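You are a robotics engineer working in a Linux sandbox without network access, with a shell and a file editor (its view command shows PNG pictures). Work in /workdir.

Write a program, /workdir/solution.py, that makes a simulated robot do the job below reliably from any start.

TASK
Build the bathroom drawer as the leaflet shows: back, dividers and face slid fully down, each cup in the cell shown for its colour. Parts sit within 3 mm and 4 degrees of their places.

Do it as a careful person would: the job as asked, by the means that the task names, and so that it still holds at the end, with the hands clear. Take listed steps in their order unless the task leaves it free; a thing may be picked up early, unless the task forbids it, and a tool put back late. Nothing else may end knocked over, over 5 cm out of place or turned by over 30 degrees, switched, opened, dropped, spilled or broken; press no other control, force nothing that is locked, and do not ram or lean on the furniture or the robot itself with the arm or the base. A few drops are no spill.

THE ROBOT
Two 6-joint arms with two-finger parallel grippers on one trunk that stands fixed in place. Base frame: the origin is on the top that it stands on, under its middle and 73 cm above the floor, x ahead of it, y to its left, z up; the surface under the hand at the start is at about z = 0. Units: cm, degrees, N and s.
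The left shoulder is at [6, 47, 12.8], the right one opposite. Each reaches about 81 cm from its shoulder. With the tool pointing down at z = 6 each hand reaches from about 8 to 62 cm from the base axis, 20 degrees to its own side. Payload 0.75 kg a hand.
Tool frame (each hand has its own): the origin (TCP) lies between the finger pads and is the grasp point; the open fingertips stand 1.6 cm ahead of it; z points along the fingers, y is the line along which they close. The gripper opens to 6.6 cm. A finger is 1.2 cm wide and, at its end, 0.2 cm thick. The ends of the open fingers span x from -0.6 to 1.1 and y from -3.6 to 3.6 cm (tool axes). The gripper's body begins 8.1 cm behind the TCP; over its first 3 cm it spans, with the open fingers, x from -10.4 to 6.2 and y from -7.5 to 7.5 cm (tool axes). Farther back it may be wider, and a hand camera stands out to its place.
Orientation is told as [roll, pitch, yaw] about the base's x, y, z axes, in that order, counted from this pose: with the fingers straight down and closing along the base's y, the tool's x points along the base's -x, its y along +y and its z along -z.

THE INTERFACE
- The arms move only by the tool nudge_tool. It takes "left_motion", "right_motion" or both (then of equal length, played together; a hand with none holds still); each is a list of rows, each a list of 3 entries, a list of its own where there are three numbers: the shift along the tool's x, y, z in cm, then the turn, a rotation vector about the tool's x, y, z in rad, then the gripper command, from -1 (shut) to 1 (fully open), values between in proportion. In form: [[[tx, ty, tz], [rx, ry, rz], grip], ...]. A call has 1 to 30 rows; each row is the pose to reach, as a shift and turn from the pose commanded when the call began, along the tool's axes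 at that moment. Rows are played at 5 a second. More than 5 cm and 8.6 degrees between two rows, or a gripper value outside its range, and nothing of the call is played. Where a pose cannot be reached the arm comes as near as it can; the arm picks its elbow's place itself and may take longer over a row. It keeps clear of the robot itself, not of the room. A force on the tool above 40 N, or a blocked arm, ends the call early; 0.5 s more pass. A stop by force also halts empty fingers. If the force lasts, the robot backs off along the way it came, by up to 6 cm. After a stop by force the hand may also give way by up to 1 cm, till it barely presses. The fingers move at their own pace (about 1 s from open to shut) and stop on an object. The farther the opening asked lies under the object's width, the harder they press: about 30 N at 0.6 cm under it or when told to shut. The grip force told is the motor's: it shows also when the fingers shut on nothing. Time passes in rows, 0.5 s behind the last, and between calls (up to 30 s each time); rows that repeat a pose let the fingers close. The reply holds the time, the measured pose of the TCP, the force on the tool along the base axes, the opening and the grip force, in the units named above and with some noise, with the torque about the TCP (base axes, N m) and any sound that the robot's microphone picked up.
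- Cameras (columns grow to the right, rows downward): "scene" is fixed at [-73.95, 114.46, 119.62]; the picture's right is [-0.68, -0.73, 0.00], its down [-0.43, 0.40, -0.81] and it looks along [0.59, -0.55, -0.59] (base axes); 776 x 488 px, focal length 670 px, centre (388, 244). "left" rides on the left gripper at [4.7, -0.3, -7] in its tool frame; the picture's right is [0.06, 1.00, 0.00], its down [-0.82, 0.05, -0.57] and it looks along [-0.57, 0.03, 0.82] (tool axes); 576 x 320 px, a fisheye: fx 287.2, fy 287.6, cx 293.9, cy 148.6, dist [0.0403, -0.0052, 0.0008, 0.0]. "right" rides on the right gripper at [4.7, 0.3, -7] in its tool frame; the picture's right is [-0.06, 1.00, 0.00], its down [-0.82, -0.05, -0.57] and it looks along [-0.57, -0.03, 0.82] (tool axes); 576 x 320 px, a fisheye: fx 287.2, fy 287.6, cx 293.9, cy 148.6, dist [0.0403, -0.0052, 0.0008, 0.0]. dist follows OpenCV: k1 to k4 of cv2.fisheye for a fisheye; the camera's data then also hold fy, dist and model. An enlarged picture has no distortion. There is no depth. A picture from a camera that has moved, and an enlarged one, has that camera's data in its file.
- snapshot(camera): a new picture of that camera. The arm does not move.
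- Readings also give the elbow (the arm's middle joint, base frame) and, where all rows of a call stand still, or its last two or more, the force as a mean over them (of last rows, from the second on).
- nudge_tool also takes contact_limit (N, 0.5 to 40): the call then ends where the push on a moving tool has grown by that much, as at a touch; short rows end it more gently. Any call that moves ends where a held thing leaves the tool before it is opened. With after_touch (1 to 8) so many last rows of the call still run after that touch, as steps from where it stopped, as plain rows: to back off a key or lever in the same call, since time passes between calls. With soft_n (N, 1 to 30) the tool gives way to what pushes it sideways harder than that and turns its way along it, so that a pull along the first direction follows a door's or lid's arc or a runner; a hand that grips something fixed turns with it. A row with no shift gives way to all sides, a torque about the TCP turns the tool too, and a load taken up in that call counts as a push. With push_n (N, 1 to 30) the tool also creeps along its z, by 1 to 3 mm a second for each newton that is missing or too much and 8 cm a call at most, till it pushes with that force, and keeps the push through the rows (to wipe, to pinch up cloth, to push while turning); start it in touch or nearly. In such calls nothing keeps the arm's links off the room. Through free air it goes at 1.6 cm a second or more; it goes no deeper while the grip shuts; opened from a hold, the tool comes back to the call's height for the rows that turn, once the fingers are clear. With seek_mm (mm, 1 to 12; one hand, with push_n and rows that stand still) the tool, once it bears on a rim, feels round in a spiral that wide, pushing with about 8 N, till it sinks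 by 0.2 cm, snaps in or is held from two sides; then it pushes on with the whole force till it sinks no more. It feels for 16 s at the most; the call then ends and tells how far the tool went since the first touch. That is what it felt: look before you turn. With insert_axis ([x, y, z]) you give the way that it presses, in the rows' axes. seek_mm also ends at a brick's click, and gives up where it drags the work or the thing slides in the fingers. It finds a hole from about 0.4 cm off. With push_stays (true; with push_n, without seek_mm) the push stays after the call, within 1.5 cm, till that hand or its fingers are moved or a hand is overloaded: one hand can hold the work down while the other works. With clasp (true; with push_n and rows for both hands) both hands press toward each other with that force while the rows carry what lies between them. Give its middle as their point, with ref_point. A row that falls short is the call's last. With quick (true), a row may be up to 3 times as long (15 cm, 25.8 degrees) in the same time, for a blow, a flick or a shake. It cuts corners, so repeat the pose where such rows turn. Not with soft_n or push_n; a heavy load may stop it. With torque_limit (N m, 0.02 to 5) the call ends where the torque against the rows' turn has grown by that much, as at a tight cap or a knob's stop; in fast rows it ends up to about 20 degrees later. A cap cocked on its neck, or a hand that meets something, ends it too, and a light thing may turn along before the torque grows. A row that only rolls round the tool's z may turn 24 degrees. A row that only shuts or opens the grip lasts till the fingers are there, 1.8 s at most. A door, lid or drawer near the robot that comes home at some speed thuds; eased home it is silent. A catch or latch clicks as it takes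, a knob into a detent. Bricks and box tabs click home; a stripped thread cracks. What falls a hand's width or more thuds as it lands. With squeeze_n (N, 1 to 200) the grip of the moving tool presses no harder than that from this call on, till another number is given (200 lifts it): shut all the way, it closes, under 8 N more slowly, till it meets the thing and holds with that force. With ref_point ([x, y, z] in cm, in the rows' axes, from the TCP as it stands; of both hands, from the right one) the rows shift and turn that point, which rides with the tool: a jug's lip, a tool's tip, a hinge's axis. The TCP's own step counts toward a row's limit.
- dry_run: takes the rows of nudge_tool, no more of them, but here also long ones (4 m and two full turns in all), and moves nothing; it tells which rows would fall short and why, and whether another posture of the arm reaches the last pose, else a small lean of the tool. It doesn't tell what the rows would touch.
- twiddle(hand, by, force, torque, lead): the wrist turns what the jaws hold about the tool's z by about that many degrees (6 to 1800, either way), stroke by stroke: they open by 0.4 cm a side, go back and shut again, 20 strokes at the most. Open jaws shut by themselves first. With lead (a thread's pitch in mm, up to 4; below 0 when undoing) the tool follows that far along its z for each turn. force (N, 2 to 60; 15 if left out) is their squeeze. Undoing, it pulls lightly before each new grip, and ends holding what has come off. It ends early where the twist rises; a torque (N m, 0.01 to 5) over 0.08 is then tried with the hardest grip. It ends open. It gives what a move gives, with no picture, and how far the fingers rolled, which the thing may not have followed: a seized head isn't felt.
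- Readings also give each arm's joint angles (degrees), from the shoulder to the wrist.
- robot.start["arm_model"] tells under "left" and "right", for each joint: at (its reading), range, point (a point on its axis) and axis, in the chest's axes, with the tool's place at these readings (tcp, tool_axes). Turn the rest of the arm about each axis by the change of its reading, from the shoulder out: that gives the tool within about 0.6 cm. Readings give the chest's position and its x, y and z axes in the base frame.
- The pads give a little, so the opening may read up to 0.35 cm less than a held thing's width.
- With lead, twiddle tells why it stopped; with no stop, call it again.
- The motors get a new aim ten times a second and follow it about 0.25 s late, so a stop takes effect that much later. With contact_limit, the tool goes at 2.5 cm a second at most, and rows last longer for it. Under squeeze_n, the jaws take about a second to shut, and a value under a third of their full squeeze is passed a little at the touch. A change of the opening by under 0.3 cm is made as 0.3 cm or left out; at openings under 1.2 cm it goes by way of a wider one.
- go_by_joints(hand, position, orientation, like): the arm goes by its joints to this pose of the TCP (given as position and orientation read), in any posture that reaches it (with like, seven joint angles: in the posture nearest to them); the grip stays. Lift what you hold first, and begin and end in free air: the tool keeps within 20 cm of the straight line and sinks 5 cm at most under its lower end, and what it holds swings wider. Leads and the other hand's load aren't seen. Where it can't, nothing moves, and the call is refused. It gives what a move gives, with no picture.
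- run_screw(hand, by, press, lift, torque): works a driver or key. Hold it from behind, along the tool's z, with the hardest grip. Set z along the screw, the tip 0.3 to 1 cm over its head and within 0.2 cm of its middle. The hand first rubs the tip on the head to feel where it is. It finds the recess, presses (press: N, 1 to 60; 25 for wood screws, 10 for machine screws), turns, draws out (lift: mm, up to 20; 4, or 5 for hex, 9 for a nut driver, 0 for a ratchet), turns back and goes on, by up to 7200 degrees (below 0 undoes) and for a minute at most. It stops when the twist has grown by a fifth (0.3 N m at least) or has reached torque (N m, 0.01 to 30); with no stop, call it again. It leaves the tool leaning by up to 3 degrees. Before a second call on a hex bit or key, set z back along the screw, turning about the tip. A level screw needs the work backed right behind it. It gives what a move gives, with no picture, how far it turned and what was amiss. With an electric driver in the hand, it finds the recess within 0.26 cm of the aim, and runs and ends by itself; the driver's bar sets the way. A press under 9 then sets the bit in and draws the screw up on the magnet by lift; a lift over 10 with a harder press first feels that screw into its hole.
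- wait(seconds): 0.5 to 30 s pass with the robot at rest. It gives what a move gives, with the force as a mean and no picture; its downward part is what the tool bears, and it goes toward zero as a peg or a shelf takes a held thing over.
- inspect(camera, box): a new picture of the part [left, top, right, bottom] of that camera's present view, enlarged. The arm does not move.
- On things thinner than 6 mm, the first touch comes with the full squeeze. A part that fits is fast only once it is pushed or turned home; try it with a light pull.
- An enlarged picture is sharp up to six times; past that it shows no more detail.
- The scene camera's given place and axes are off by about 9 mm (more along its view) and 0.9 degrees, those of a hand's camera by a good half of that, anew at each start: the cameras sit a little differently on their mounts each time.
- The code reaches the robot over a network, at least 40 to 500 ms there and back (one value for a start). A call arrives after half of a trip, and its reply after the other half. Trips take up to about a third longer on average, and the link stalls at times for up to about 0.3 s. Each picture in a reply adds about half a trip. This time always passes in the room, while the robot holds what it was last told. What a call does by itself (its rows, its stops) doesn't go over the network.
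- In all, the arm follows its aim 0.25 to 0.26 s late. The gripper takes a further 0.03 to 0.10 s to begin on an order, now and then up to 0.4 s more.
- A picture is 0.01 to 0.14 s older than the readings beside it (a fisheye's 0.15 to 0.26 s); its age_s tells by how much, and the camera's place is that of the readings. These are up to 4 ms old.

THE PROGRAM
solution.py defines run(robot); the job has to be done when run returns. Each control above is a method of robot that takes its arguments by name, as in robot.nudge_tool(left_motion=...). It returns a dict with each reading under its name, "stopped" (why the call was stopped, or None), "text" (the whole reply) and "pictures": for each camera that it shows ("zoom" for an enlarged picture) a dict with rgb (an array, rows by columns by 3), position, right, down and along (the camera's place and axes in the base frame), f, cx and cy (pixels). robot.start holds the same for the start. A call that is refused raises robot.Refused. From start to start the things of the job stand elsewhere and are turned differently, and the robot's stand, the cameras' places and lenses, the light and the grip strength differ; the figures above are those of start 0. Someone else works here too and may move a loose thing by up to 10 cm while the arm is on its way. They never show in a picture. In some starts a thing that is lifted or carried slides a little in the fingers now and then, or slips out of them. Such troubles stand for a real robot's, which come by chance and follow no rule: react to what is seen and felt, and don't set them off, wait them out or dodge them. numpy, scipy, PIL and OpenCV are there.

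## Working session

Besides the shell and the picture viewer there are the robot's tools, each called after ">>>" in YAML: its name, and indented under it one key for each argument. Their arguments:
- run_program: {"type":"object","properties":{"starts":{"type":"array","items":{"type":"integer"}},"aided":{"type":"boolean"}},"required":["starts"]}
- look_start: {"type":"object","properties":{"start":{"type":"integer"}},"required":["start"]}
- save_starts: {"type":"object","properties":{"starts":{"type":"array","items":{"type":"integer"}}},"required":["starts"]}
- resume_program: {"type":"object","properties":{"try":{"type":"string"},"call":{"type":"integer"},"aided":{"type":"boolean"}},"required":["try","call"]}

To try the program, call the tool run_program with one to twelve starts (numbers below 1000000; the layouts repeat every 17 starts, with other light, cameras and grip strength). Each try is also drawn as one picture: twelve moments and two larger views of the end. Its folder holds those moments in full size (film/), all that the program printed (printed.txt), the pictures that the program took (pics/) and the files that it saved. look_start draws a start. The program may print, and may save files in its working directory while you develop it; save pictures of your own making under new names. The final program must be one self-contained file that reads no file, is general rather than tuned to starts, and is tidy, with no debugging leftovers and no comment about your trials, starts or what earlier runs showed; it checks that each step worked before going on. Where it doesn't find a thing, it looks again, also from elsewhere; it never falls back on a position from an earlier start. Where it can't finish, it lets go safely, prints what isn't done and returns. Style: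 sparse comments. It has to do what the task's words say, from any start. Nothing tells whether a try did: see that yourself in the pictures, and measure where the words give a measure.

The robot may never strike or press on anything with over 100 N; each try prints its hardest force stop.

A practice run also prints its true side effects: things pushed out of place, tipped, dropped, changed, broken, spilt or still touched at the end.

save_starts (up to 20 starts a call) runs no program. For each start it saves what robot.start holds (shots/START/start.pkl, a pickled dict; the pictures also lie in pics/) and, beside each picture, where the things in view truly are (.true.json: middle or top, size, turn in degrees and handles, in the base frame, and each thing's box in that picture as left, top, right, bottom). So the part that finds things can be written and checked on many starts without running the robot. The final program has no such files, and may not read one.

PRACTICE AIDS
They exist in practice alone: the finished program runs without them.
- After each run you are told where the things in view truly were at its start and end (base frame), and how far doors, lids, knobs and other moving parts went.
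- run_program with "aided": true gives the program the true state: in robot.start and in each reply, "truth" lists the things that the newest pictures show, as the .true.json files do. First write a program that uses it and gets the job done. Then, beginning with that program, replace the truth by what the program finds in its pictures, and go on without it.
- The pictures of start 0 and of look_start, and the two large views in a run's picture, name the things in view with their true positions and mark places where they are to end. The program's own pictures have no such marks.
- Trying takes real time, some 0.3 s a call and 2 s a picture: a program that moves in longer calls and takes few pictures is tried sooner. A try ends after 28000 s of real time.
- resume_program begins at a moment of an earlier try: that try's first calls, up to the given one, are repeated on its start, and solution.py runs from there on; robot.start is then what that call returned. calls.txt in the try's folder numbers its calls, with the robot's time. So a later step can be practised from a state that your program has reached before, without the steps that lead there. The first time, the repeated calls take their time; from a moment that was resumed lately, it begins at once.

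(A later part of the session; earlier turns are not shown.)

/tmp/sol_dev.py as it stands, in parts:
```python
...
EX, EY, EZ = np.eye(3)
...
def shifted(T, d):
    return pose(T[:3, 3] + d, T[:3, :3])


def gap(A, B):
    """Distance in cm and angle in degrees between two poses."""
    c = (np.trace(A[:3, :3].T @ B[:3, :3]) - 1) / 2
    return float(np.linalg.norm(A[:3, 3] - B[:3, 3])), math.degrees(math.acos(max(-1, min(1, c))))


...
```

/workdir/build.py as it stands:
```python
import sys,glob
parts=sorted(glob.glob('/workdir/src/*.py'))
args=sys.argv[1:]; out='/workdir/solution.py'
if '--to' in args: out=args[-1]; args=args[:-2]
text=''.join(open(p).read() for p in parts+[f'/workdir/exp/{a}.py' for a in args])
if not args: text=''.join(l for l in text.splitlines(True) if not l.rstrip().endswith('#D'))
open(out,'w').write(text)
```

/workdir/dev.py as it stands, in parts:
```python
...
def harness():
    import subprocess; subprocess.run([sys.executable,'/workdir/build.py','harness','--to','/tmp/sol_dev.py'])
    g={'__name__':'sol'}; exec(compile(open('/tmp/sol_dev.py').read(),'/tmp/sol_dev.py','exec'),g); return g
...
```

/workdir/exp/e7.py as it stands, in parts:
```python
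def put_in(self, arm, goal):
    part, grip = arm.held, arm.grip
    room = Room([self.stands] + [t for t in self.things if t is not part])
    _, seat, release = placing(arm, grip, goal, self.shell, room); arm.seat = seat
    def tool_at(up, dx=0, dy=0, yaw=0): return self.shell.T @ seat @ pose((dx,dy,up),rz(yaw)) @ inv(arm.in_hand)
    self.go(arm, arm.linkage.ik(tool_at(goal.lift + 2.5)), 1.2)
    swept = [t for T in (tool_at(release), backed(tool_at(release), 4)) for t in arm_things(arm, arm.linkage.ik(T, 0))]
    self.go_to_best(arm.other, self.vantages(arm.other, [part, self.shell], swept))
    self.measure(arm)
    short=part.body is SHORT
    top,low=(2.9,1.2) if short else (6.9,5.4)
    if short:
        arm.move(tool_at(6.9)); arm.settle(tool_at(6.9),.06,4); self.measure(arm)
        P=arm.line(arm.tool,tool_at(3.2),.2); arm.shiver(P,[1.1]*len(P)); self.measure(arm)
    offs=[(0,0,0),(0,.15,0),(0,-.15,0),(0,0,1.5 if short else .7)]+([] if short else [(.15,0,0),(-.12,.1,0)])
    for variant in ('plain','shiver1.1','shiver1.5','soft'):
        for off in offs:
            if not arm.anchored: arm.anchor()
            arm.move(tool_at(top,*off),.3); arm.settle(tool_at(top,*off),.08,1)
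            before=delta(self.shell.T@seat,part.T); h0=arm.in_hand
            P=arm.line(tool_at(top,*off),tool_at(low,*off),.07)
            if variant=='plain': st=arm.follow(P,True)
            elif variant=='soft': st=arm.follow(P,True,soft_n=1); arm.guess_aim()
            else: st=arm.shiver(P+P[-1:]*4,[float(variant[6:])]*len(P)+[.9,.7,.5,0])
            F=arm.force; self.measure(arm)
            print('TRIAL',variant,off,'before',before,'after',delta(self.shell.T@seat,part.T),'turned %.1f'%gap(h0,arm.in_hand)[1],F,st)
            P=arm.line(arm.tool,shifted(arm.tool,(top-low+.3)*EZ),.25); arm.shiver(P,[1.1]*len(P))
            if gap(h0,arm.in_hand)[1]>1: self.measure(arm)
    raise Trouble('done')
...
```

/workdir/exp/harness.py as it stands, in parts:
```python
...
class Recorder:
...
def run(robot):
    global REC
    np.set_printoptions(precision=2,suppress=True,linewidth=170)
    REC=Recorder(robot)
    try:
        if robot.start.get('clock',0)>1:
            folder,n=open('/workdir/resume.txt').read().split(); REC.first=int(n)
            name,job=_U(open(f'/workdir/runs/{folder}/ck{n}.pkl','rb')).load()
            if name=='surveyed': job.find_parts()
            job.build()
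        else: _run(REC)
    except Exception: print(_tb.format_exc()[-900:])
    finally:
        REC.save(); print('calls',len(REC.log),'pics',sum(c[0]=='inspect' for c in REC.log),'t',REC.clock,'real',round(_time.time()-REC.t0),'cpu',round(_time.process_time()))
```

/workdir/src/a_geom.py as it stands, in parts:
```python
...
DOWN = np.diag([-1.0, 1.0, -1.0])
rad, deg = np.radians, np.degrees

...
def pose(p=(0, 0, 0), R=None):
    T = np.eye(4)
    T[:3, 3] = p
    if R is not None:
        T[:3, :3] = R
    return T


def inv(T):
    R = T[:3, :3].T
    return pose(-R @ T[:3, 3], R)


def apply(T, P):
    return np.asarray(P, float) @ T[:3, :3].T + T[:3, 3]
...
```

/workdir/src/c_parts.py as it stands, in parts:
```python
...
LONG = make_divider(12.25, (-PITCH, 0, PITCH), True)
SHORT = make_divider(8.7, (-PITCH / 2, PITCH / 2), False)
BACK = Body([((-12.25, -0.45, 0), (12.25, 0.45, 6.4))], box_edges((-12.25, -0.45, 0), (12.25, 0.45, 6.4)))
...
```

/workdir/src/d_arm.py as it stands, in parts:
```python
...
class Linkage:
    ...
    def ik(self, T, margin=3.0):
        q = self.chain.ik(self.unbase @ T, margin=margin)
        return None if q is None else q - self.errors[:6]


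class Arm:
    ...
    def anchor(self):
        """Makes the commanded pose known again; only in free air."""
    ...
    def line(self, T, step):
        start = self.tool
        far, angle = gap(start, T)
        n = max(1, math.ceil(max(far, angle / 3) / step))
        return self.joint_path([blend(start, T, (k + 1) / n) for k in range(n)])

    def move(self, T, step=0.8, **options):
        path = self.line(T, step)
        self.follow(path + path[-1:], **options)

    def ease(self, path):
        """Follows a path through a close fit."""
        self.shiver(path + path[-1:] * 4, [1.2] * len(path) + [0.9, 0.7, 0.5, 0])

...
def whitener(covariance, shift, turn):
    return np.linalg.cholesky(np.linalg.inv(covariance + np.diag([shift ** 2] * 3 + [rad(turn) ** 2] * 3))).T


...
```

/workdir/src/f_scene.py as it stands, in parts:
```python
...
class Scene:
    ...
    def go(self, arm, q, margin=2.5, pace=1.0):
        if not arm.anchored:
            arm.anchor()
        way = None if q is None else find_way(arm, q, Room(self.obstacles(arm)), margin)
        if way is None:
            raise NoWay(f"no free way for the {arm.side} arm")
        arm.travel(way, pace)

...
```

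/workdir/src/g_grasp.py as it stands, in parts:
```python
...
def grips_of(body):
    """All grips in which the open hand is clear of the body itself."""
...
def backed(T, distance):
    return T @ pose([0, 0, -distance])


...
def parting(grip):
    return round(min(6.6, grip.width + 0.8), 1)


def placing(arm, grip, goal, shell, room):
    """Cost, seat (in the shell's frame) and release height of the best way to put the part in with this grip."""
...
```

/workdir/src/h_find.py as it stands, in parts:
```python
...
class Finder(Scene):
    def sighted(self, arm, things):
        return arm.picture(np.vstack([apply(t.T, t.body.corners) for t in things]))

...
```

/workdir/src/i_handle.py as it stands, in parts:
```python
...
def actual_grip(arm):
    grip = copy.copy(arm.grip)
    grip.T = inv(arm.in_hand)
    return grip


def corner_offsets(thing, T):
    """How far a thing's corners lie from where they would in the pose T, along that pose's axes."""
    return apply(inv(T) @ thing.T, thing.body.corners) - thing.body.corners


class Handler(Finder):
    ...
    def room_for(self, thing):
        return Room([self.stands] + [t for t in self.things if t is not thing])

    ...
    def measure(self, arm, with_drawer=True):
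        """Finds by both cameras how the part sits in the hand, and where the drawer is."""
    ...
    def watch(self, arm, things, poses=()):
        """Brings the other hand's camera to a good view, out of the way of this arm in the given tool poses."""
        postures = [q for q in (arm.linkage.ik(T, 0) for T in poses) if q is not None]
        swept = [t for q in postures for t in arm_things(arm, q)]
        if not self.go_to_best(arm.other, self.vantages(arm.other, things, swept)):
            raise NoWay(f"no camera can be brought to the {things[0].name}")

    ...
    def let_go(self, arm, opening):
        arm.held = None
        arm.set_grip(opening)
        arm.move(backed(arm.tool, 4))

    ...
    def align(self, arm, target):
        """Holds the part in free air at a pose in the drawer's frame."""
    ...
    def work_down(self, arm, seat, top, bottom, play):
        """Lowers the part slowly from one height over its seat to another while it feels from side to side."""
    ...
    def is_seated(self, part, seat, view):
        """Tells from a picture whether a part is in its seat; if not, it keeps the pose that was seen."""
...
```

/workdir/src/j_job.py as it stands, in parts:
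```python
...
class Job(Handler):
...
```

>>> run_program:
  starts: [9,2]

```text
start 9: the program ran to its end; ended at 446 s after 172 calls; force stops 0; side effects: none; picture: runs/014_start9/film.png
truly, at the start (base frame, cm): drawer shell middle [22.6, 3.4, 4.7], turned 118.0 degrees; drawer back middle [31.5, -24.8, 4.4], turned 0.0 degrees; long divider middle [31.5, -16.0, 3.5], turned 0.0 degrees; long divider middle [31.5, -20.3, 3.5], turned 0.0 degrees; short divider middle [33.5, 23.0, 3.5], turned 0.0 degrees; short divider middle [33.5, 27.0, 3.5], turned 0.0 degrees; short divider middle [33.5, 31.0, 3.5], turned 0.0 degrees; square cup middle [18.2, 38.5, 4.3], turned -138.0 degrees; square cup middle [17.4, 27.7, 4.3], turned -129.0 degrees; square cup middle [35.4, 40.9, 4.3], turned -64.0 degrees; square cup middle [27.7, 38.5, 4.3], turned -90.0 degrees; bathroom drawer face middle [27.1, -34.5, 6.0], turned 2.0 degrees; leaflet middle [56.8, 42.0, 13.3], turned -90.0 degrees
truly, at the end (base frame, cm): drawer shell middle [22.6, 3.7, 4.7], turned 118.0 degrees; drawer back middle [14.5, -0.6, 5.0], turned 118.0 degrees; long divider middle [31.5, -16.0, 3.5], turned 0.0 degrees; long divider middle [31.5, -20.3, 3.5], turned 0.0 degrees; short divider middle [33.5, 23.0, 3.5], turned 0.0 degrees; short divider middle [33.5, 27.0, 3.5], turned 0.0 degrees; short divider middle [33.5, 31.0, 3.5], turned 0.0 degrees; square cup middle [18.2, 38.6, 4.3], turned -138.0 degrees; square cup middle [17.4, 27.7, 4.3], turned -129.0 degrees; square cup middle [35.4, 40.9, 4.3], turned -64.0 degrees; square cup middle [27.7, 38.5, 4.3], turned -90.0 degrees; bathroom drawer face middle [27.1, -34.4, 6.0], turned 2.0 degrees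; drawer kit board middle [31.5, 4.0, 1.4], turned -90.0 degrees
 measure 0.82 (+0.06) 0.78 shell [0.1 -0.1 0.0mm -0.0 0.0 -0.0d] slid [0.4 0.2 -0.0mm 0.0 0.2 -0.0d] at [2.5 0.3 56.8mm -0.2 -0.7 0.2d]
  GATE 6.4 1 5.54 5.82 [0.2 3.4 0.7]
  drawer 0.39 elsewhere 0.41 [0.8 -1.1 -0.0mm 0.0 -0.0 -1.1d]
  #14 drawer moved
  TROUBLE the drawer has been moved
== call 124 t=348.4 again
back 0.0 [('right', [0.3, 0.1, 5.8], 1)] 
  #15 measure 0.83 (+0.06) 0.80 shell [0.3 0.1 0.0mm -0.0 0.0 0.1d] slid [-3.9 -0.3 -3.9mm -0.2 7.4 -0.1d] at [4.2 -0.9 92.2mm -0.3 -7.5 0.2d]
    settle [-0.1 0.6 -0.1mm -0.0 0.1 -0.1d] [ 0.05 -0.22  0.08  0.02 -0.11  0.06]
  #16 measure 0.83 (+0.06) 0.81 shell [-0.1 0.1 -0.0mm -0.0 0.0 -0.0d] slid [0.3 0.3 -0.0mm 0.2 -0.2 -0.0d] at [0.2 -0.9 67.3mm 0.2 0.0 0.1d]
  #17 measure 0.83 (+0.06) 0.80 shell [-0.1 -0.0 -0.0mm -0.0 0.0 0.0d] slid [-0.5 0.1 -0.2mm 0.1 1.3 -0.1d] at [1.2 0.0 58.0mm 0.1 -1.5 0.1d]
  GATE 6.4 0 5.48 6.11 [ 0.1  1.3 -1.2]
    settle [0.2 0.5 0.2mm -0.1 -0.1 -0.1d] [ 0.04 -0.25  0.1   0.01 -0.15  0.07]
  #18 measure 0.83 (+0.06) 0.81 shell [-0.1 0.0 -0.0mm -0.0 0.0 0.0d] slid [0.1 0.1 -0.2mm 0.0 -0.1 0.1d] at [0.3 -0.8 67.3mm -0.0 0.1 0.0d]
  #19 measure 0.84 (+0.06) 0.82 shell [-0.1 -0.3 -0.0mm -0.0 0.0 -0.1d] slid [0.8 0.2 -0.2mm -0.1 0.1 -0.1d] at [0.2 0.8 56.6mm -0.1 -0.1 0.4d]
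  GATE 6.4 1 5.6 5.69 [ 0.2 -1.3 -1.6]
  #20 measure 0.61 (+0.06) 0.13 shell [-0.7 -0.3 -0.0mm -0.0 -0.0 0.2d] slid [-0.2 0.3 -1.4mm 0.4 -0.3 0.2d] at [2.7 -3.9 3.2mm 0.3 0.1 -0.3d]
  DOWN 0 0 -0.02 0.35 [-0.1  2.1  0.1]
  drawer 0.34 elsewhere 0.23 [-31.3 0.3 0.0mm -0.0 0.0 -0.5d]
], others, f"seated {as_seated:.2f} {as_seen:.2f} {delta(T, part.T)}")  #D
                                                                        ~~~~~^^^^^^^^^^^
  File "solution.py", line 2189, in delta
    D=inv(A)@B; return '['+' '.join(f'{10*v:.1f}' for v in D[:3,3])+'mm '+' '.join(f'{v:.1f}' for v in deg(rotvec(D[:3,:3])))+'d]'
                                                                                                           ~~~~~~^^^^^^^^^^
  File "solution.py", line 28, in rotvec
    return Rotation.from_matrix(R).as_rotvec()
           ~~~~~~~~~~~~~~~~~~~~^^^
  File "scipy/spatial/transform/_rotation.pyx", line 1143, in scipy.spatial.transform._rotation.Rotation.from_matrix
ValueError: Non-positive determinant (left-handed or null coordinate frame) in rotation matrix 0: [[ 8.92e+22 -6.99e+21 -1.07e+20]
 [-6.99e+21  5.49e+20  8.38e+18]
 [-1.07e+20  8.38e+18  1.28e+17]].

calls 172 pics 49 t 445.3 real 546 cpu 122

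start 2: the program ran to its end; ended at 680 s after 250 calls; force stops 0; side effects: dr long0 is still touched; picture: runs/014_start2/film.png
truly, at the start (base frame, cm): drawer shell middle [30.6, 3.6, 4.7], turned -18.0 degrees; drawer back middle [31.5, -24.8, 4.4], turned 0.0 degrees; long divider middle [31.5, -16.0, 3.5], turned 0.0 degrees; long divider middle [31.5, -20.3, 3.5], turned 0.0 degrees; short divider middle [33.5, 23.0, 3.5], turned 0.0 degrees; short divider middle [33.5, 27.0, 3.5], turned 0.0 degrees; short divider middle [33.5, 31.0, 3.5], turned 0.0 degrees; square cup middle [18.4, 32.2, 4.3], turned 79.0 degrees; square cup middle [36.0, 35.7, 4.3], turned 14.0 degrees; square cup middle [19.3, 24.1, 4.3], turned 51.0 degrees; square cup middle [22.6, 40.8, 4.3], turned -94.0 degrees; bathroom drawer face middle [31.5, -31.3, 6.0], turned 0.0 degrees; drawer kit board middle [31.5, 4.0, 1.4], turned -90.0 degrees; leaflet middle [56.8, 42.0, 13.3], turned -90.0 degrees
truly, at the end (base frame, cm): drawer shell middle [30.6, 3.4, 4.7], turned -18.0 degrees; drawer back middle [33.5, 12.1, 5.0], turned -18.0 degrees; long divider middle [31.6, 6.3, 39.6], turned -18.0 degrees; long divider middle [31.5, -20.4, 3.5], turned 0.0 degrees; short divider middle [33.5, 22.9, 3.5], turned 0.0 degrees; short divider middle [33.5, 26.9, 3.5], turned 0.0 degrees; short divider middle [33.5, 30.9, 3.5], turned 0.0 degrees; square cup middle [18.4, 32.1, 4.3], turned 79.0 degrees; square cup middle [36.0, 35.6, 4.3], turned 14.0 degrees; square cup middle [19.3, 24.0, 4.3], turned 51.0 degrees; square cup middle [22.6, 40.7, 4.3], turned -94.0 degrees; bathroom drawer face middle [31.5, -31.3, 6.0], turned 0.0 degrees; drawer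 kit board middle [31.5, 3.9, 1.4], turned -90.0 degrees
   settle [0.6 0.2 -2.0mm 0.1 0.1 -0.2d] [-0.03 -0.03  0.27  0.01 -0.28 -0.05]
    settle [0.3 -0.0 0.4mm -0.0 -0.1 0.1d] [-0.04  0.05  0.08  0.01 -0.19 -0.04]
  gripped 0.51 0.6 [0.2 -0.0 0.3mm -0.0 -0.1 0.1d] [ 0.4 -0.5 -0.3]
  #24 measure 0.86 (+0.06) 0.11 shell [0.0 0.0 0.0mm -0.0 -0.0 -0.0d] slid [0.3 0.2 -0.8mm 0.2 -0.1 0.1d]
  #25 measure 0.87 (+0.06) 0.13 shell [0.0 0.0 0.0mm -0.0 -0.0 -0.0d] slid [-0.1 0.1 -0.4mm 0.0 0.0 -0.0d]
    settle [0.2 1.5 -0.6mm -0.2 -0.0 -0.1d] [ 0.03 -0.07 -0.04  0.01  0.05  0.01]
    settle [-0.6 0.8 -0.6mm -0.2 -0.2 -0.1d] [ 0.   -0.07 -0.06 -0.23  0.04  0.05]
    settle [-0.5 -0.3 0.1mm 0.1 0.1 -0.0d] [ 0.03 -0.1  -0.04 -0.13  0.08 -0.05]
  gripped 0.51 0.6 [-0.5 -0.4 0.1mm 0.2 0.0 -0.1d] [-1.   1.7 -0.3]
  #26 drawer moved
  TROUBLE the drawer has been moved
== call 227 t=619.4 again
long divider 1.0 [('left', [-4.4, 0.0, 3.6], 24)] 
  drawer 0.44 elsewhere 0.34 [6.9 -0.1 -0.0mm 0.0 -0.0 1.3d]
  #27 measure 0.88 (+0.06) 0.05 shell [3.8 -0.7 -0.0mm 0.0 -0.0 0.1d] slid [0.0 0.7 -0.6mm -0.1 0.0 -0.1d] at [-10.8 15.0 359.0mm -0.3 0.0 -0.5d]
  TROUBLE the long divider cannot be put in as it is held
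== call 234 t=629.3 again
  TROUBLE no way was found to bring the long divider to its place
== call 238 t=649.2 again
  TROUBLE no way was found to bring the long divider to its place
== call 242 t=662.0 again
  TROUBLE no way was found to bring the long divider to its place
== call 245 t=671.2 again
  TROUBLE no way was found to bring the long divider to its place
== call 247 t=675.0 again
  TROUBLE no way was found to bring the long divider to its place
== call 248 t=676.6 again
  TROUBLE no way was found to bring the long divider to its place
== call 249 t=678.3 again
  TROUBLE no way was found to bring the long divider to its place
== call 250 t=680.0 again
Traceback (most recent call last):
  File "solution.py", line 2231, in run
    else: _run(REC)
          ~~~~^^^^^
  File "solution.py", line 2167, in run
    job.build()
    ~~~~~~~~~^^
  File "solution.py", line 2159, in build
    self.fit_part(goal)
    ~~~~~~~~~~~~~^^^^^^
  File "solution.py", line 2152, in fit_part
    raise self.last_trouble
  File "solution.py", line 2145, in fit_part
    self.advance(goal)
    ~~~~~~~~~~~~^^^^^^
  File "solution.py", line 2108, in advance
    raise NoWay(f"no way was found to bring the {goal.name} to its place")
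<run_path>.NoWay: no way was found to bring the long divider to its place

calls 250 pics 57 t 680.0 real 840 cpu 138
```

```bash
cd /workdir && python - <<'EOF'
s=open('src/a_geom.py').read()
s=s.replace('''def inv(T):
    R = T[:3, :3].T
    return pose(-R @ T[:3, 3], R)


''','').replace("rad, deg = np.radians, np.degrees","rad, deg, inv = np.radians, np.degrees, np.linalg.inv")
open('src/a_geom.py','w').write(s)
EOF
sed -i 's/np.linalg.inv(/inv(/g' src/[b-j]*.py; grep -n "inv = " src/a_geom.py
cut -c1-200 runs/014_start9/printed.txt | sed -n 12,40p;  cut -c1-200 runs/014_start2/printed.txt | sed -n 12,62p
```

```text
15:rad, deg, inv = np.radians, np.degrees, np.linalg.inv
  cup teal 0.65 [28.  38.5  4.2]
== call 71 t=228.0 back
  #7 refit back 0.89
back 0.0 [('right', [0.0, 0.0, 5.5], 0)] 
  #8 refit back 0.92
    settle [-0.9 1.1 0.7mm -0.1 -0.2 -0.1d] [-0.1  -0.14  0.04  0.07 -0.02 -0.1 ]
    settle [-0.4 0.7 -0.9mm -0.0 -0.1 -0.1d] [-0.08 -0.11  0.04  0.05 -0.12 -0.05]
    settle [-0.2 0.6 -1.2mm 0.0 0.0 -0.1d] [-0.08 -0.07  0.03  0.1  -0.02 -0.19]
  gripped 0.81 0.9 [-0.1 0.6 -1.3mm 0.0 0.0 -0.1d] [ 0.1 -0.7 -0.5]
  #9 measure 0.83 (+0.06) 0.78 shell [0.5 0.1 0.0mm -0.0 0.0 0.1d] slid [-2.2 0.5 1.5mm 0.2 -0.6 -0.0d] at [-4.7 1.6 84.0mm 0.6 1.2 0.0d]
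    settle [-0.3 -0.3 -0.8mm 0.3 -0.3 -0.1d] [-0.07 -0.12  0.08  0.04 -0.38 -0.08]
    settle [-0.9 0.3 1.0mm -0.0 0.0 0.0d] [-0.05 -0.1  -0.08  0.05 -0.28 -0.06]
  #10 measure 0.83 (+0.06) 0.78 shell [-0.2 -0.0 0.0mm -0.0 0.0 0.0d] slid [-0.5 0.1 0.3mm 0.2 -0.1 -0.2d] at [-0.9 -0.4 66.0mm 0.2 0.1 0.2d]
  #11 measure 0.82 (+0.06) 0.78 shell [0.1 -0.0 0.0mm -0.0 0.0 0.0d] slid [-0.2 0.2 -0.1mm 0.2 1.0 0.3d] at [3.3 -0.8 60.5mm -0.2 -1.6 -0.4d]
  GATE 6.4 0 5.71 6.4 [ 0.1  0.  -1.6]
    settle [0.4 1.2 1.0mm -0.1 0.1 0.1d] [ 0.02 -0.16 -0.06  0.04 -0.14 -0.03]
    settle [0.4 -0.7 1.5mm 0.1 -0.1 -0.1d] [-0.   -0.19 -0.09  0.03 -0.13 -0.01]
  #12 measure 0.84 (+0.06) 0.78 shell [-0.1 0.1 0.0mm -0.0 0.0 0.0d] slid [-0.1 0.1 -0.1mm 0.1 -0.1 -0.2d] at [0.4 0.5 66.0mm 0.1 0.1 0.3d]
  #13 measure 0.82 (+0.06) 0.78 shell [0.1 -0.1 0.0mm -0.0 0.0 -0.0d] slid [0.4 0.2 -0.0mm 0.0 0.2 -0.0d] at [2.5 0.3 56.8mm -0.2 -0.7 0.2d]
  GATE 6.4 1 5.54 5.82 [0.2 3.4 0.7]
  drawer 0.39 elsewhere 0.41 [0.8 -1.1 -0.0mm 0.0 -0.0 -1.1d]
  #14 drawer moved
  TROUBLE the drawer has been moved
== call 124 t=348.4 again
back 0.0 [('right', [0.3, 0.1, 5.8], 1)] 
  #15 measure 0.83 (+0.06) 0.80 shell [0.3 0.1 0.0mm -0.0 0.0 0.1d] slid [-3.9 -0.3 -3.9mm -0.2 7.4 -0.1d] at [4.2 -0.9 92.2mm -0.3 -7.5 0.2d]
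    settle [-0.1 0.6 -0.1mm -0.0 0.1 -0.1d] [ 0.05 -0.22  0.08  0.02 -0.11  0.06]
  #16 measure 0.83 (+0.06) 0.81 shell [-0.1 0.1 -0.0mm -0.0 0.0 -0.0d] slid [0.3 0.3 -0.0mm 0.2 -0.2 -0.0d] at [0.2 -0.9 67.3mm 0.2 0.0 0.1d]
  #17 measure 0.83 (+0.06) 0.80 shell [-0.1 -0.0 -0.0mm -0.0 0.0 0.0d] slid [-0.5 0.1 -0.2mm 0.1 1.3 -0.1d] at [1.2 0.0 58.0mm 0.1 -1.5 0.1d]
  cup teal 0.48 [18.3 32.5  4.2]
== call 71 t=214.4 back
  #6 refit back 0.88
back 8.1 [('right', [-6.3, 0.0, 5.5], 24), ('left', [4.0, 0.0, 5.5], 12)] 
  #7 refit back 0.79
    settle [0.3 0.1 -0.5mm 0.1 0.1 -0.2d] [-0.15 -0.05  0.06  0.05 -0.05 -0.27]
    settle [-0.5 0.9 -0.3mm -0.2 -0.2 -0.0d] [-0.11 -0.04  0.05 -0.05 -0.06 -0.08]
  gripped 0.83 0.9 [0.2 0.2 -0.1mm 0.1 -0.0 -0.2d] [0.7 1.6 0.9]
  #8 measure 0.89 (+0.06) 0.26 shell [0.0 0.0 0.0mm 0.0 0.0 0.0d] slid [-0.4 0.8 0.3mm 0.4 -0.1 -0.0d]
    settle [1.2 1.0 0.0mm 0.1 0.1 0.0d] [ 0.05 -0.12 -0.01  0.04  0.    0.03]
    settle [-0.8 -0.7 -0.7mm -0.0 -0.1 0.0d] [ 0.04 -0.07 -0.05  0.   -0.02  0.06]
    settle [-0.8 -1.0 -0.5mm 0.3 -0.0 -0.1d] [ 0.03 -0.03 -0.11  0.04 -0.06 -0.07]
  gripped 0.83 0.9 [-1.1 0.0 -0.3mm -0.1 -0.2 -0.3d] [-0.6  4.9 -0.5]
  #9 measure 0.80 (+0.06) 0.77 shell [-0.3 0.3 -0.0mm 0.0 -0.0 0.0d] slid [-0.4 0.4 -0.5mm -0.5 -0.2 -0.2d] at [1.8 1.0 89.4mm 0.1 -0.5 -0.2d]
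    settle [-0.2 -0.6 0.0mm -0.1 -0.3 -0.1d] [ 0.02 -0.07 -0.08 -0.08 -0.14 -0.02]
    settle [0.4 0.4 0.6mm -0.0 0.0 0.1d] [ 0.02 -0.1  -0.06 -0.08 -0.11  0.01]
  #10 measure 0.84 (+0.06) 0.78 shell [-0.0 -0.1 0.0mm 0.0 -0.0 -0.0d] slid [0.4 0.2 0.3mm 0.3 0.1 0.2d] at [-1.0 0.4 66.5mm -0.3 0.1 -0.3d]
  #11 measure 0.83 (+0.06) 0.78 shell [-0.0 -0.0 -0.0mm 0.0 -0.0 -0.0d] slid [-0.4 0.2 -0.3mm 0.2 -0.0 -0.0d] at [-0.2 0.3 56.8mm -0.1 0.0 -0.0d]
  GATE 6.4 0 5.67 5.69 [ 0.3 -0.7 -0.6]
  #12 measure 0.83 (+0.11) 0.78 shell [1.5 -1.4 -0.0mm 0.0 -0.0 -0.4d] slid [-3.7 -0.7 -8.8mm 1.0 6.9 0.5d] at [-3.9 -1.3 37.9mm 0.1 9.1 -0.2d]
  DOWN 0 0 1.77 5.72 [-7.4  9.4 24. ]
  #13 measure 0.85 (+0.06) 0.78 shell [0.1 0.1 0.0mm 0.0 -0.0 0.1d] slid [-4.6 0.0 -9.6mm 0.4 1.8 -0.5d] at [-0.1 -1.6 34.0mm 0.4 3.5 0.3d]
  DOWN 1 0 2.63 4.15 [-8.3 13.  22.2]
  #14 measure 0.84 (+0.06) 0.77 shell [-0.3 -1.0 0.0mm 0.0 -0.0 -0.1d] slid [-1.6 0.1 -4.8mm -0.2 1.2 -0.3d] at [-0.2 -1.4 24.2mm 0.5 2.2 0.1d]
  DOWN 2 0 1.94 2.91 [-6.8 10.9 19.4]
  #15 measure 0.79 (-0.08) 0.73 shell [-0.1 -0.1 0.0mm 0.0 -0.0 -0.2d] slid [2.1 0.4 0.7mm -1.5 1.3 1.4d] at [-2.9 0.8 1.0mm 1.3 1.3 -1.1d]
  DOWN 3 0 -0.2 0.39 [-0.9  2.4 -0.8]
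  TROUBLE the back does not slide down
== call 146 t=411.0 again
back 0.8 [('left', [3.1, -0.0, 3.2], 1)] 
  #16 measure 0.88 (+0.07) 0.78 shell [0.1 1.3 0.0mm 0.0 0.0 0.8d] slid [-0.4 -0.5 -1.3mm -0.1 -1.5 -0.7d] at [5.2 -2.9 88.5mm 0.1 -1.6 -0.2d]
    settle [-0.6 0.0 2.5mm 0.0 -0.3 -0.1d] [-0.02 -0.23 -0.2  -0.07  0.39  0.08]
    settle [1.3 0.3 -1.5mm -0.2 -0.0 0.0d] [-0.05 -0.12 -0.24 -0.03  0.34  0.04]
  #17 measure 0.87 (+0.06) 0.79 shell [-0.1 0.6 0.0mm 0.0 0.0 0.0d] slid [-1.8 0.0 -0.2mm -0.6 0.0 -0.5d] at [1.0 -0.1 68.8mm 0.7 0.0 0.4d]
  #18 measure 0.88 (+0.06) 0.80 shell [-0.2 -0.1 0.0mm 0.0 0.0 -0.1d] slid [-0.2 -0.3 0.0mm -0.0 0.0 0.0d] at [-0.1 -0.1 57.7mm 0.1 0.2 -0.0d]
  GATE 6.4 0 5.72 5.82 [ 0.3 -1.7 -1.2]
  #19 measure 0.78 (+0.06) 0.76 shell [0.1 -0.5 0.0mm -0.0 0.0 -0.1d] slid [0.6 -0.0 -0.3mm -0.6 -0.7 -0.3d] at [0.2 0.8 3.4mm 0.6 -0.8 0.3d]
  DOWN 0 0 0.16 0.51 [-0.9  0.6 -0.7]
  #20 measure 0.92 (+0.06) 0.76 shell [-0.1 -0.2 0.0mm -0.0 0.0 0.1d] slid [-0.0 -0.1 0.8mm 0.9 -0.1 0.1d] at [0.3 0.3 0.3mm -0.7 -0.0 0.0d]
  DOWN 1 0 0.02 0.04 [ 2.6 -2.7 -0.1]
  #21 seated 0.75 0.94 [0.4 0.3 0.5mm 0.2 -0.1 -0.0d]
== call 184 t=486.4 long divider
  #22 refit long divider 0.92 0.59
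long divider 6.7 [('right', [4.4, 0.0, 3.6], 24), ('left', [-4.4, 0.0, 3.6], 24)] 
  #23 refit long divider 0.60
    settle [1.2 0.9 -0.0mm 0.1 0.2 -0.1d] [-0.03 -0.02 -0.02  0.02  0.09 -0.08]
    settle [0.6 0.2 -2.0mm 0.1 0.1 -0.2d] [-0.03 -0.03  0.27  0.01 -0.28 -0.05]
    settle [0.3 -0.0 0.4mm -0.0 -0.1 0.1d] [-0.04  0.05  0.08  0.01 -0.19 -0.04]
  gripped 0.51 0.6 [0.2 -0.0 0.3mm -0.0 -0.1 0.1d] [ 0.4 -0.5 -0.3]
  #24 measure 0.86 (+0.06) 0.11 shell [0.0 0.0 0.0mm -0.0 -0.0 -0.0d] slid [0.3 0.2 -0.8mm 0.2 -0.1 0.1d]
  #25 measure 0.87 (+0.06) 0.13 shell [0.0 0.0 0.0mm -0.0 -0.0 -0.0d] slid [-0.1 0.1 -0.4mm 0.0 0.0 -0.0d]
```

```bash
cd /workdir && python - <<'EOF'
s=open('exp/harness.py').read()
s=s.replace('''    REC=Recorder(robot)
''','''    REC=Recorder(robot)
    import sys; out=sys.stdout; sys.stdout=open('log.txt','w',buffering=1)
''').replace('''round(_time.process_time()))
''','''round(_time.process_time()))
        sys.stdout.close(); sys.stdout=out; L=open('log.txt').read().splitlines()
        print(' | '.join([l.strip()[:70] for l in L if l.startswith(('  TROUBLE','  DROPPED','Not done'))][:8]+[l[:150] for l in L[-3:] if 'Error' in l or 'Trouble' in l or 'NoWay' in l]+L[-1:]))
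''')
open('exp/harness.py','w').write(s)
EOF
cat > exp/e8.py <<'EOF'

def put_in(self, arm, goal):
    part = arm.held
    if part.body is SHORT: raise SystemError('done')
    _, seat, release = placing(arm, actual_grip(arm), goal, self.shell, self.room_for(part)); arm.seat = seat
    def tool_at(height): return self.shell.T @ shifted(seat, height * EZ) @ inv(arm.in_hand)
    def heights():
        self.measure(arm); return corner_offsets(part, self.shell.T @ seat)[:, 2]
    self.go(arm, arm.linkage.ik(self.shell.T @ shifted(seat, goal.hover) @ inv(arm.in_hand), 0.5))
    self.watch(arm, [part, self.shell], [tool_at(release), backed(tool_at(release), 4)])
    self.measure(arm)
    top,bottom=goal.gates[0]
    def enter():
        for attempt in range(8):
            self.align(arm, shifted(seat, (top + 0.3) * EZ))
            play=(0,.08,.14)[int(self.rng.integers(3))]
            self.work_down(arm, seat, top + 0.3, bottom, play)
            h = heights()
            print("  GATE", part.name, play, h.min().round(2), h.max().round(2), 'ok' if h.max()<bottom+.35 else 'NO')
            if h.max() < bottom + 0.35: return
            arm.ease(arm.line(shifted(arm.tool, (top + 0.3 - h.min()) * EZ), 0.2))
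    enter()
    for variant in self.rng.permutation(['plain','shiver','fast']):
        h0=arm.in_hand; st=''
        try:
            if variant=='plain': arm.move(tool_at(.3),.25,touching=True,contact_limit=14)
            elif variant=='fast': arm.move(tool_at(.3),1.4,touching=True)
            else: arm.ease(arm.line(tool_at(.3),.18))
        except Trouble as e: st='stop'
        F=arm.force; h=heights()
        print('  TRIAL',part.name,inv(arm.in_hand)[:3,3].round(1),variant,h.min().round(2),h.max().round(2),'turned %.1f'%gap(h0,arm.in_hand)[1],F,st)
        arm.ease(arm.line(tool_at(top+.4),.25)); h=heights()
        if not arm.anchored: arm.anchor()
        enter()
    h=corner_offsets(part, self.shell.T @ seat)[:, 2]
    self.let_go(arm, parting(arm.grip))
    ok=self.is_seated(part, seat, self.sighted(arm.other, [self.shell, part]))
    print('  DROP',part.name,h.min().round(2),h.max().round(2),ok)
    if not ok: raise SystemError('stuck')
    part.goal = goal
Job.put_in=put_in
_go=grips_of
_plan=Job.plan
def plan(self,goal,thing):
    if not hasattr(self,'odd'):
        self.odd=bool(int(abs(self.left.given.shoulder[2]*1e4+self.left.linkage.errors[0]*1e4))%2)
        for b in (BACK,LONG):
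            for g in grips_of(b):
                if self.odd and g.inserts: g.cost=max(0,g.cost-.2*abs(g.T[0,3]))+.5*abs(abs(g.T[0,3])-4.2)*(g.cost<2.9)*.9
    return _plan(self,goal,thing)
Job.plan=plan
EOF
python build.py e8 harness
```

```text
(no output)
```

>>> run_program:
  starts: [4,8,9,12,15,16]

```text
start 4: the program ran to its end; ended at 1074 s after 448 calls; force stops 0; side effects: dr short0 is still touched; picture: runs/015_start4/film.png
truly, at the start (base frame, cm): drawer shell middle [29.7, -4.6, 4.7], turned 21.0 degrees; drawer back middle [31.5, -34.8, 4.4], turned 0.0 degrees; long divider middle [31.5, -26.0, 3.5], turned 0.0 degrees; long divider middle [31.5, -30.3, 3.5], turned 0.0 degrees; short divider middle [33.5, 13.0, 3.5], turned 0.0 degrees; short divider middle [33.5, 17.0, 3.5], turned 0.0 degrees; short divider middle [33.5, 21.0, 3.5], turned 0.0 degrees; square cup middle [20.4, 17.2, 4.3], turned 8.0 degrees; square cup middle [35.3, 28.5, 4.3], turned -90.0 degrees; square cup middle [42.9, 28.5, 4.3], turned -90.0 degrees; square cup middle [19.5, 38.4, 2.5], turned -73.0 degrees; bathroom drawer face middle [31.5, -41.3, 6.0], turned 0.0 degrees; leaflet middle [56.8, 32.0, 13.3], turned -90.0 degrees; drawer kit board middle [31.5, -6.0, 1.4], turned -90.0 degrees
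truly, at the end (base frame, cm): drawer shell middle [29.2, -5.4, 4.7], turned 23.0 degrees; drawer back middle [25.6, 3.0, 5.0], turned -157.0 degrees; long divider middle [28.0, -2.7, 4.1], turned 23.0 degrees; long divider middle [30.4, -8.2, 4.1], turned 23.0 degrees; short divider middle [33.4, 13.0, 13.5], turned 0.0 degrees; short divider middle [33.5, 17.0, 3.5], turned 0.0 degrees; short divider middle [33.5, 21.0, 3.5], turned 0.0 degrees; square cup middle [20.4, 17.2, 4.3], turned 7.0 degrees; square cup middle [35.3, 28.5, 4.3], turned -90.0 degrees; square cup middle [42.9, 28.5, 4.3], turned -90.0 degrees; square cup middle [19.5, 38.4, 2.5], turned -73.0 degrees; bathroom drawer face middle [31.5, -41.2, 6.0], turned 0.0 degrees; drawer kit board middle [31.5, -6.0, 1.4], turned -90.0 degrees; leaflet middle [56.8, 32.0, 13.3], turned -90.0 degrees
TROUBLE the right arm was stopped: stopped in row 11 (right hand): the | DROPPED long divider [ 31.46 -30.17  10.11] | SystemError: done | calls 448 pics 133 t 1073.8 real 1565 cpu 207

start 8: the program ran to its end; ended at 851 s after 313 calls; force stops 1, the hardest at 40 N; side effects: dr back is still touched; picture: runs/015_start8/film.png
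truly, at the start (base frame, cm): drawer shell middle [31.7, -9.9, 4.7], turned 8.0 degrees; drawer back middle [31.5, -34.8, 4.4], turned 0.0 degrees; long divider middle [31.5, -26.0, 3.5], turned 0.0 degrees; long divider middle [31.5, -30.3, 3.5], turned 0.0 degrees; short divider middle [33.5, 13.0, 3.5], turned 0.0 degrees; short divider middle [33.5, 17.0, 3.5], turned 0.0 degrees; short divider middle [33.5, 21.0, 3.5], turned 0.0 degrees; square cup middle [19.9, 30.2, 4.3], turned -90.0 degrees; square cup middle [29.6, 29.4, 4.3], turned -66.0 degrees; square cup middle [17.1, 11.6, 4.3], turned 147.0 degrees; square cup middle [19.8, 21.6, 4.3], turned 124.0 degrees; bathroom drawer face middle [31.5, -41.3, 6.0], turned 0.0 degrees; drawer kit board middle [31.5, -6.0, 1.4], turned -90.0 degrees; leaflet middle [56.8, 32.0, 13.3], turned -90.0 degrees
truly, at the end (base frame, cm): drawer shell middle [31.4, -10.3, 4.7], turned 9.0 degrees; drawer back middle [26.2, -3.0, 17.2], turned 7.0 degrees; long divider middle [31.5, -26.0, 3.5], turned 0.0 degrees; long divider middle [31.5, -30.3, 3.5], turned 0.0 degrees; short divider middle [33.5, 13.0, 3.5], turned 0.0 degrees; short divider middle [33.5, 17.0, 3.5], turned 0.0 degrees; short divider middle [33.5, 21.0, 3.5], turned 0.0 degrees; square cup middle [19.9, 30.2, 4.3], turned -90.0 degrees; square cup middle [29.6, 29.4, 4.3], turned -66.0 degrees; square cup middle [17.1, 11.6, 4.3], turned 147.0 degrees; square cup middle [19.8, 21.6, 4.3], turned 124.0 degrees; bathroom drawer face middle [31.5, -41.2, 6.0], turned 0.0 degrees; drawer kit board middle [31.5, -6.0, 1.4], turned -90.0 degrees; leaflet middle [56.8, 32.0, 13.3], turned -90.0 degrees
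TROUBLE the right arm was stopped: stopped in row 30 (right hand): the | KeyError: <<run_path>.Grip object at 0x7f9b683999d0> | calls 313 pics 93 t 850.5 real 1344 cpu 150

start 9: the program ran to its end; ended at 595 s after 245 calls; force stops 0; side effects: none; picture: runs/015_start9/film.png
truly, at the start (base frame, cm): drawer shell middle [22.6, 3.4, 4.7], turned 118.0 degrees; drawer back middle [31.5, -24.8, 4.4], turned 0.0 degrees; long divider middle [31.5, -16.0, 3.5], turned 0.0 degrees; long divider middle [31.5, -20.3, 3.5], turned 0.0 degrees; short divider middle [33.5, 23.0, 3.5], turned 0.0 degrees; short divider middle [33.5, 27.0, 3.5], turned 0.0 degrees; short divider middle [33.5, 31.0, 3.5], turned 0.0 degrees; square cup middle [18.2, 38.5, 4.3], turned -138.0 degrees; square cup middle [17.4, 27.7, 4.3], turned -129.0 degrees; square cup middle [35.4, 40.9, 4.3], turned -64.0 degrees; square cup middle [27.7, 38.5, 4.3], turned -90.0 degrees; bathroom drawer face middle [27.1, -34.5, 6.0], turned 2.0 degrees; leaflet middle [56.8, 42.0, 13.3], turned -90.0 degrees
truly, at the end (base frame, cm): drawer shell middle [22.1, 3.1, 4.7], turned 118.0 degrees; drawer back middle [14.1, -1.3, 8.8], turned -62.0 degrees; long divider middle [31.5, -15.9, 3.5], turned 0.0 degrees; long divider middle [31.5, -20.2, 3.5], turned 0.0 degrees; short divider middle [33.5, 23.1, 3.5], turned 0.0 degrees; short divider middle [33.5, 27.1, 3.5], turned 0.0 degrees; short divider middle [33.5, 31.1, 3.5], turned 0.0 degrees; square cup middle [18.2, 38.6, 4.3], turned -138.0 degrees; square cup middle [17.4, 27.8, 4.3], turned -129.0 degrees; square cup middle [35.4, 41.0, 4.3], turned -64.0 degrees; square cup middle [27.7, 38.6, 4.3],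 turned -90.0 degrees; bathroom drawer face middle [27.1, -34.4, 6.0], turned 2.0 degrees; drawer kit board middle [31.5, 4.1, 1.4], turned -90.0 degrees; leaflet middle [56.8, 42.0, 13.3], turned -90.0 degrees
TROUBLE the drawer has been moved | SystemError: stuck | calls 245 pics 75 t 595.1 real 939 cpu 159

start 12: the program ran to its end; ended at 1019 s after 467 calls; force stops 0; side effects: dr short0 is still touched; picture: runs/015_start12/film.png
truly, at the start (base frame, cm): drawer shell middle [25.4, -6.7, 4.7], turned -86.0 degrees; drawer back middle [31.3, -34.3, 4.4], turned 0.0 degrees; long divider middle [31.3, -25.5, 3.5], turned 0.0 degrees; long divider middle [31.3, -29.8, 3.5], turned 0.0 degrees; short divider middle [33.3, 13.5, 3.5], turned 0.0 degrees; short divider middle [33.3, 17.5, 3.5], turned 0.0 degrees; short divider middle [33.4, 21.5, 3.5], turned 0.0 degrees; square cup middle [18.3, 38.6, 2.5], turned 73.0 degrees; square cup middle [17.9, 19.2, 4.3], turned -114.0 degrees; square cup middle [34.8, 26.5, 4.3], turned -17.0 degrees; square cup middle [27.6, 29.0, 4.3], turned -90.0 degrees; bathroom drawer face middle [31.3, -40.7, 6.0], turned 0.0 degrees; drawer kit board middle [31.3, -5.5, 1.4], turned -90.0 degrees; leaflet middle [56.8, 32.0, 13.3], turned -90.0 degrees
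truly, at the end (base frame, cm): drawer shell middle [25.3, -7.0, 4.7], turned -87.0 degrees; drawer back middle [34.5, -6.5, 5.0], turned -87.0 degrees; long divider middle [28.3, -6.9, 4.1], turned -87.0 degrees; long divider middle [22.2, -7.2, 4.1], turned -87.0 degrees; short divider middle [33.4, 13.5, 13.5], turned 0.0 degrees; short divider middle [33.4, 17.5, 3.5], turned 0.0 degrees; short divider middle [33.4, 21.5, 3.5], turned 0.0 degrees; square cup middle [18.3, 38.6, 2.5], turned 73.0 degrees; square cup middle [17.9, 19.3, 4.3], turned -114.0 degrees; square cup middle [34.8, 26.5, 4.3], turned -17.0 degrees; square cup middle [27.6, 29.0, 4.3], turned -90.0 degrees; bathroom drawer face middle [31.3, -40.7, 6.0], turned 0.0 degrees; drawer kit board middle [31.3, -5.5, 1.4], turned -90.0 degrees; leaflet middle [56.8, 32.0, 13.3], turned -90.0 degrees
SystemError: done | calls 467 pics 140 t 1019.1 real 1553 cpu 195

start 15: the program ran to its end; ended at 716 s after 287 calls; force stops 0; side effects: dr back is still touched; picture: runs/015_start15/film.png
truly, at the start (base frame, cm): drawer shell middle [19.1, -2.0, 4.7], turned 98.0 degrees; drawer back middle [29.7, -28.7, 4.4], turned 0.0 degrees; long divider middle [29.6, -19.9, 3.5], turned 0.0 degrees; long divider middle [29.6, -24.2, 3.5], turned 0.0 degrees; short divider middle [31.4, 19.1, 3.5], turned 0.0 degrees; short divider middle [31.4, 23.1, 3.5], turned 0.0 degrees; short divider middle [31.4, 27.1, 3.5], turned 0.0 degrees; square cup middle [22.1, 37.4, 4.3], turned 70.0 degrees; square cup middle [30.5, 38.4, 4.3], turned 45.0 degrees; square cup middle [40.7, 34.6, 4.3], turned -90.0 degrees; square cup middle [17.5, 20.2, 4.3], turned -146.0 degrees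; bathroom drawer face middle [29.7, -35.2, 6.0], turned 0.0 degrees; drawer kit board middle [29.5, 0.1, 1.4], turned -90.0 degrees; leaflet middle [56.8, 37.0, 13.3], turned -90.0 degrees
truly, at the end (base frame, cm): drawer shell middle [17.4, -1.5, 4.7], turned 100.0 degrees; drawer back middle [32.7, 5.4, 17.0], turned 0.0 degrees; long divider middle [29.6, -19.9, 3.5], turned 0.0 degrees; long divider middle [29.7, -24.2, 3.5], turned 0.0 degrees; short divider middle [31.4, 19.1, 3.5], turned 0.0 degrees; short divider middle [31.4, 23.1, 3.5], turned 0.0 degrees; short divider middle [31.4, 27.1, 3.5], turned 0.0 degrees; square cup middle [22.2, 37.5, 4.3], turned 70.0 degrees; square cup middle [30.6, 38.4, 4.3], turned 45.0 degrees; square cup middle [40.8, 34.7, 4.3], turned -90.0 degrees; square cup middle [17.5, 20.3, 4.3], turned -146.0 degrees; bathroom drawer face middle [29.7, -35.1, 6.0], turned 0.0 degrees; drawer kit board middle [29.5, 0.1, 1.4], turned -90.0 degrees; leaflet middle [56.8, 37.0, 13.3], turned -90.0 degrees
TROUBLE the drawer has been moved | TROUBLE the drawer has been moved | TROUBLE the drawer has been moved | TROUBLE no free way for the right arm | KeyError: <<run_path>.Grip object at 0x7fa300aef2d0> | calls 287 pics 74 t 716.1 real 1044 cpu 166

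start 16: the program ran to its end; ended at 527 s after 217 calls; force stops 0; side effects: none; picture: runs/015_start16/film.png
truly, at the start (base frame, cm): drawer shell middle [24.9, -7.4, 4.7], turned 158.0 degrees; drawer back middle [31.5, -34.8, 4.4], turned 0.0 degrees; long divider middle [31.5, -26.0, 3.5], turned 0.0 degrees; long divider middle [31.5, -30.3, 3.5], turned 0.0 degrees; short divider middle [33.5, 13.0, 3.5], turned 0.0 degrees; short divider middle [33.5, 17.0, 3.5], turned 0.0 degrees; short divider middle [33.5, 21.0, 3.5], turned 0.0 degrees; square cup middle [19.9, 31.4, 4.3], turned 145.0 degrees; square cup middle [30.0, 28.9, 4.3], turned -128.0 degrees; square cup middle [40.3, 27.4, 4.3], turned -118.0 degrees; square cup middle [17.2, 15.9, 4.3], turned -73.0 degrees; bathroom drawer face middle [32.5, -43.2, 6.0], turned 172.0 degrees; drawer kit board middle [31.5, -6.0, 1.4], turned -90.0 degrees; leaflet middle [56.8, 32.0, 13.3], turned -90.0 degrees
truly, at the end (base frame, cm): drawer shell middle [24.6, -7.8, 4.7], turned 156.0 degrees; drawer back middle [20.9, -16.2, 5.3], turned 156.0 degrees; long divider middle [31.5, -26.0, 3.5], turned 0.0 degrees; long divider middle [31.5, -30.3, 3.5], turned 0.0 degrees; short divider middle [33.5, 13.0, 3.5], turned 0.0 degrees; short divider middle [33.5, 17.0, 3.5], turned 0.0 degrees; short divider middle [33.5, 21.0, 3.5], turned 0.0 degrees; square cup middle [19.9, 31.4, 4.3], turned 144.0 degrees; square cup middle [30.0, 28.9, 4.3], turned -128.0 degrees; square cup middle [40.3, 27.4, 4.3], turned -118.0 degrees; square cup middle [17.2, 15.9, 4.3], turned -73.0 degrees; bathroom drawer face middle [32.5, -43.2, 6.0], turned 172.0 degrees; drawer kit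 board middle [31.5, -6.0, 1.4], turned -90.0 degrees
SystemError: stuck | calls 217 pics 67 t 527.0 real 803 cpu 142
```

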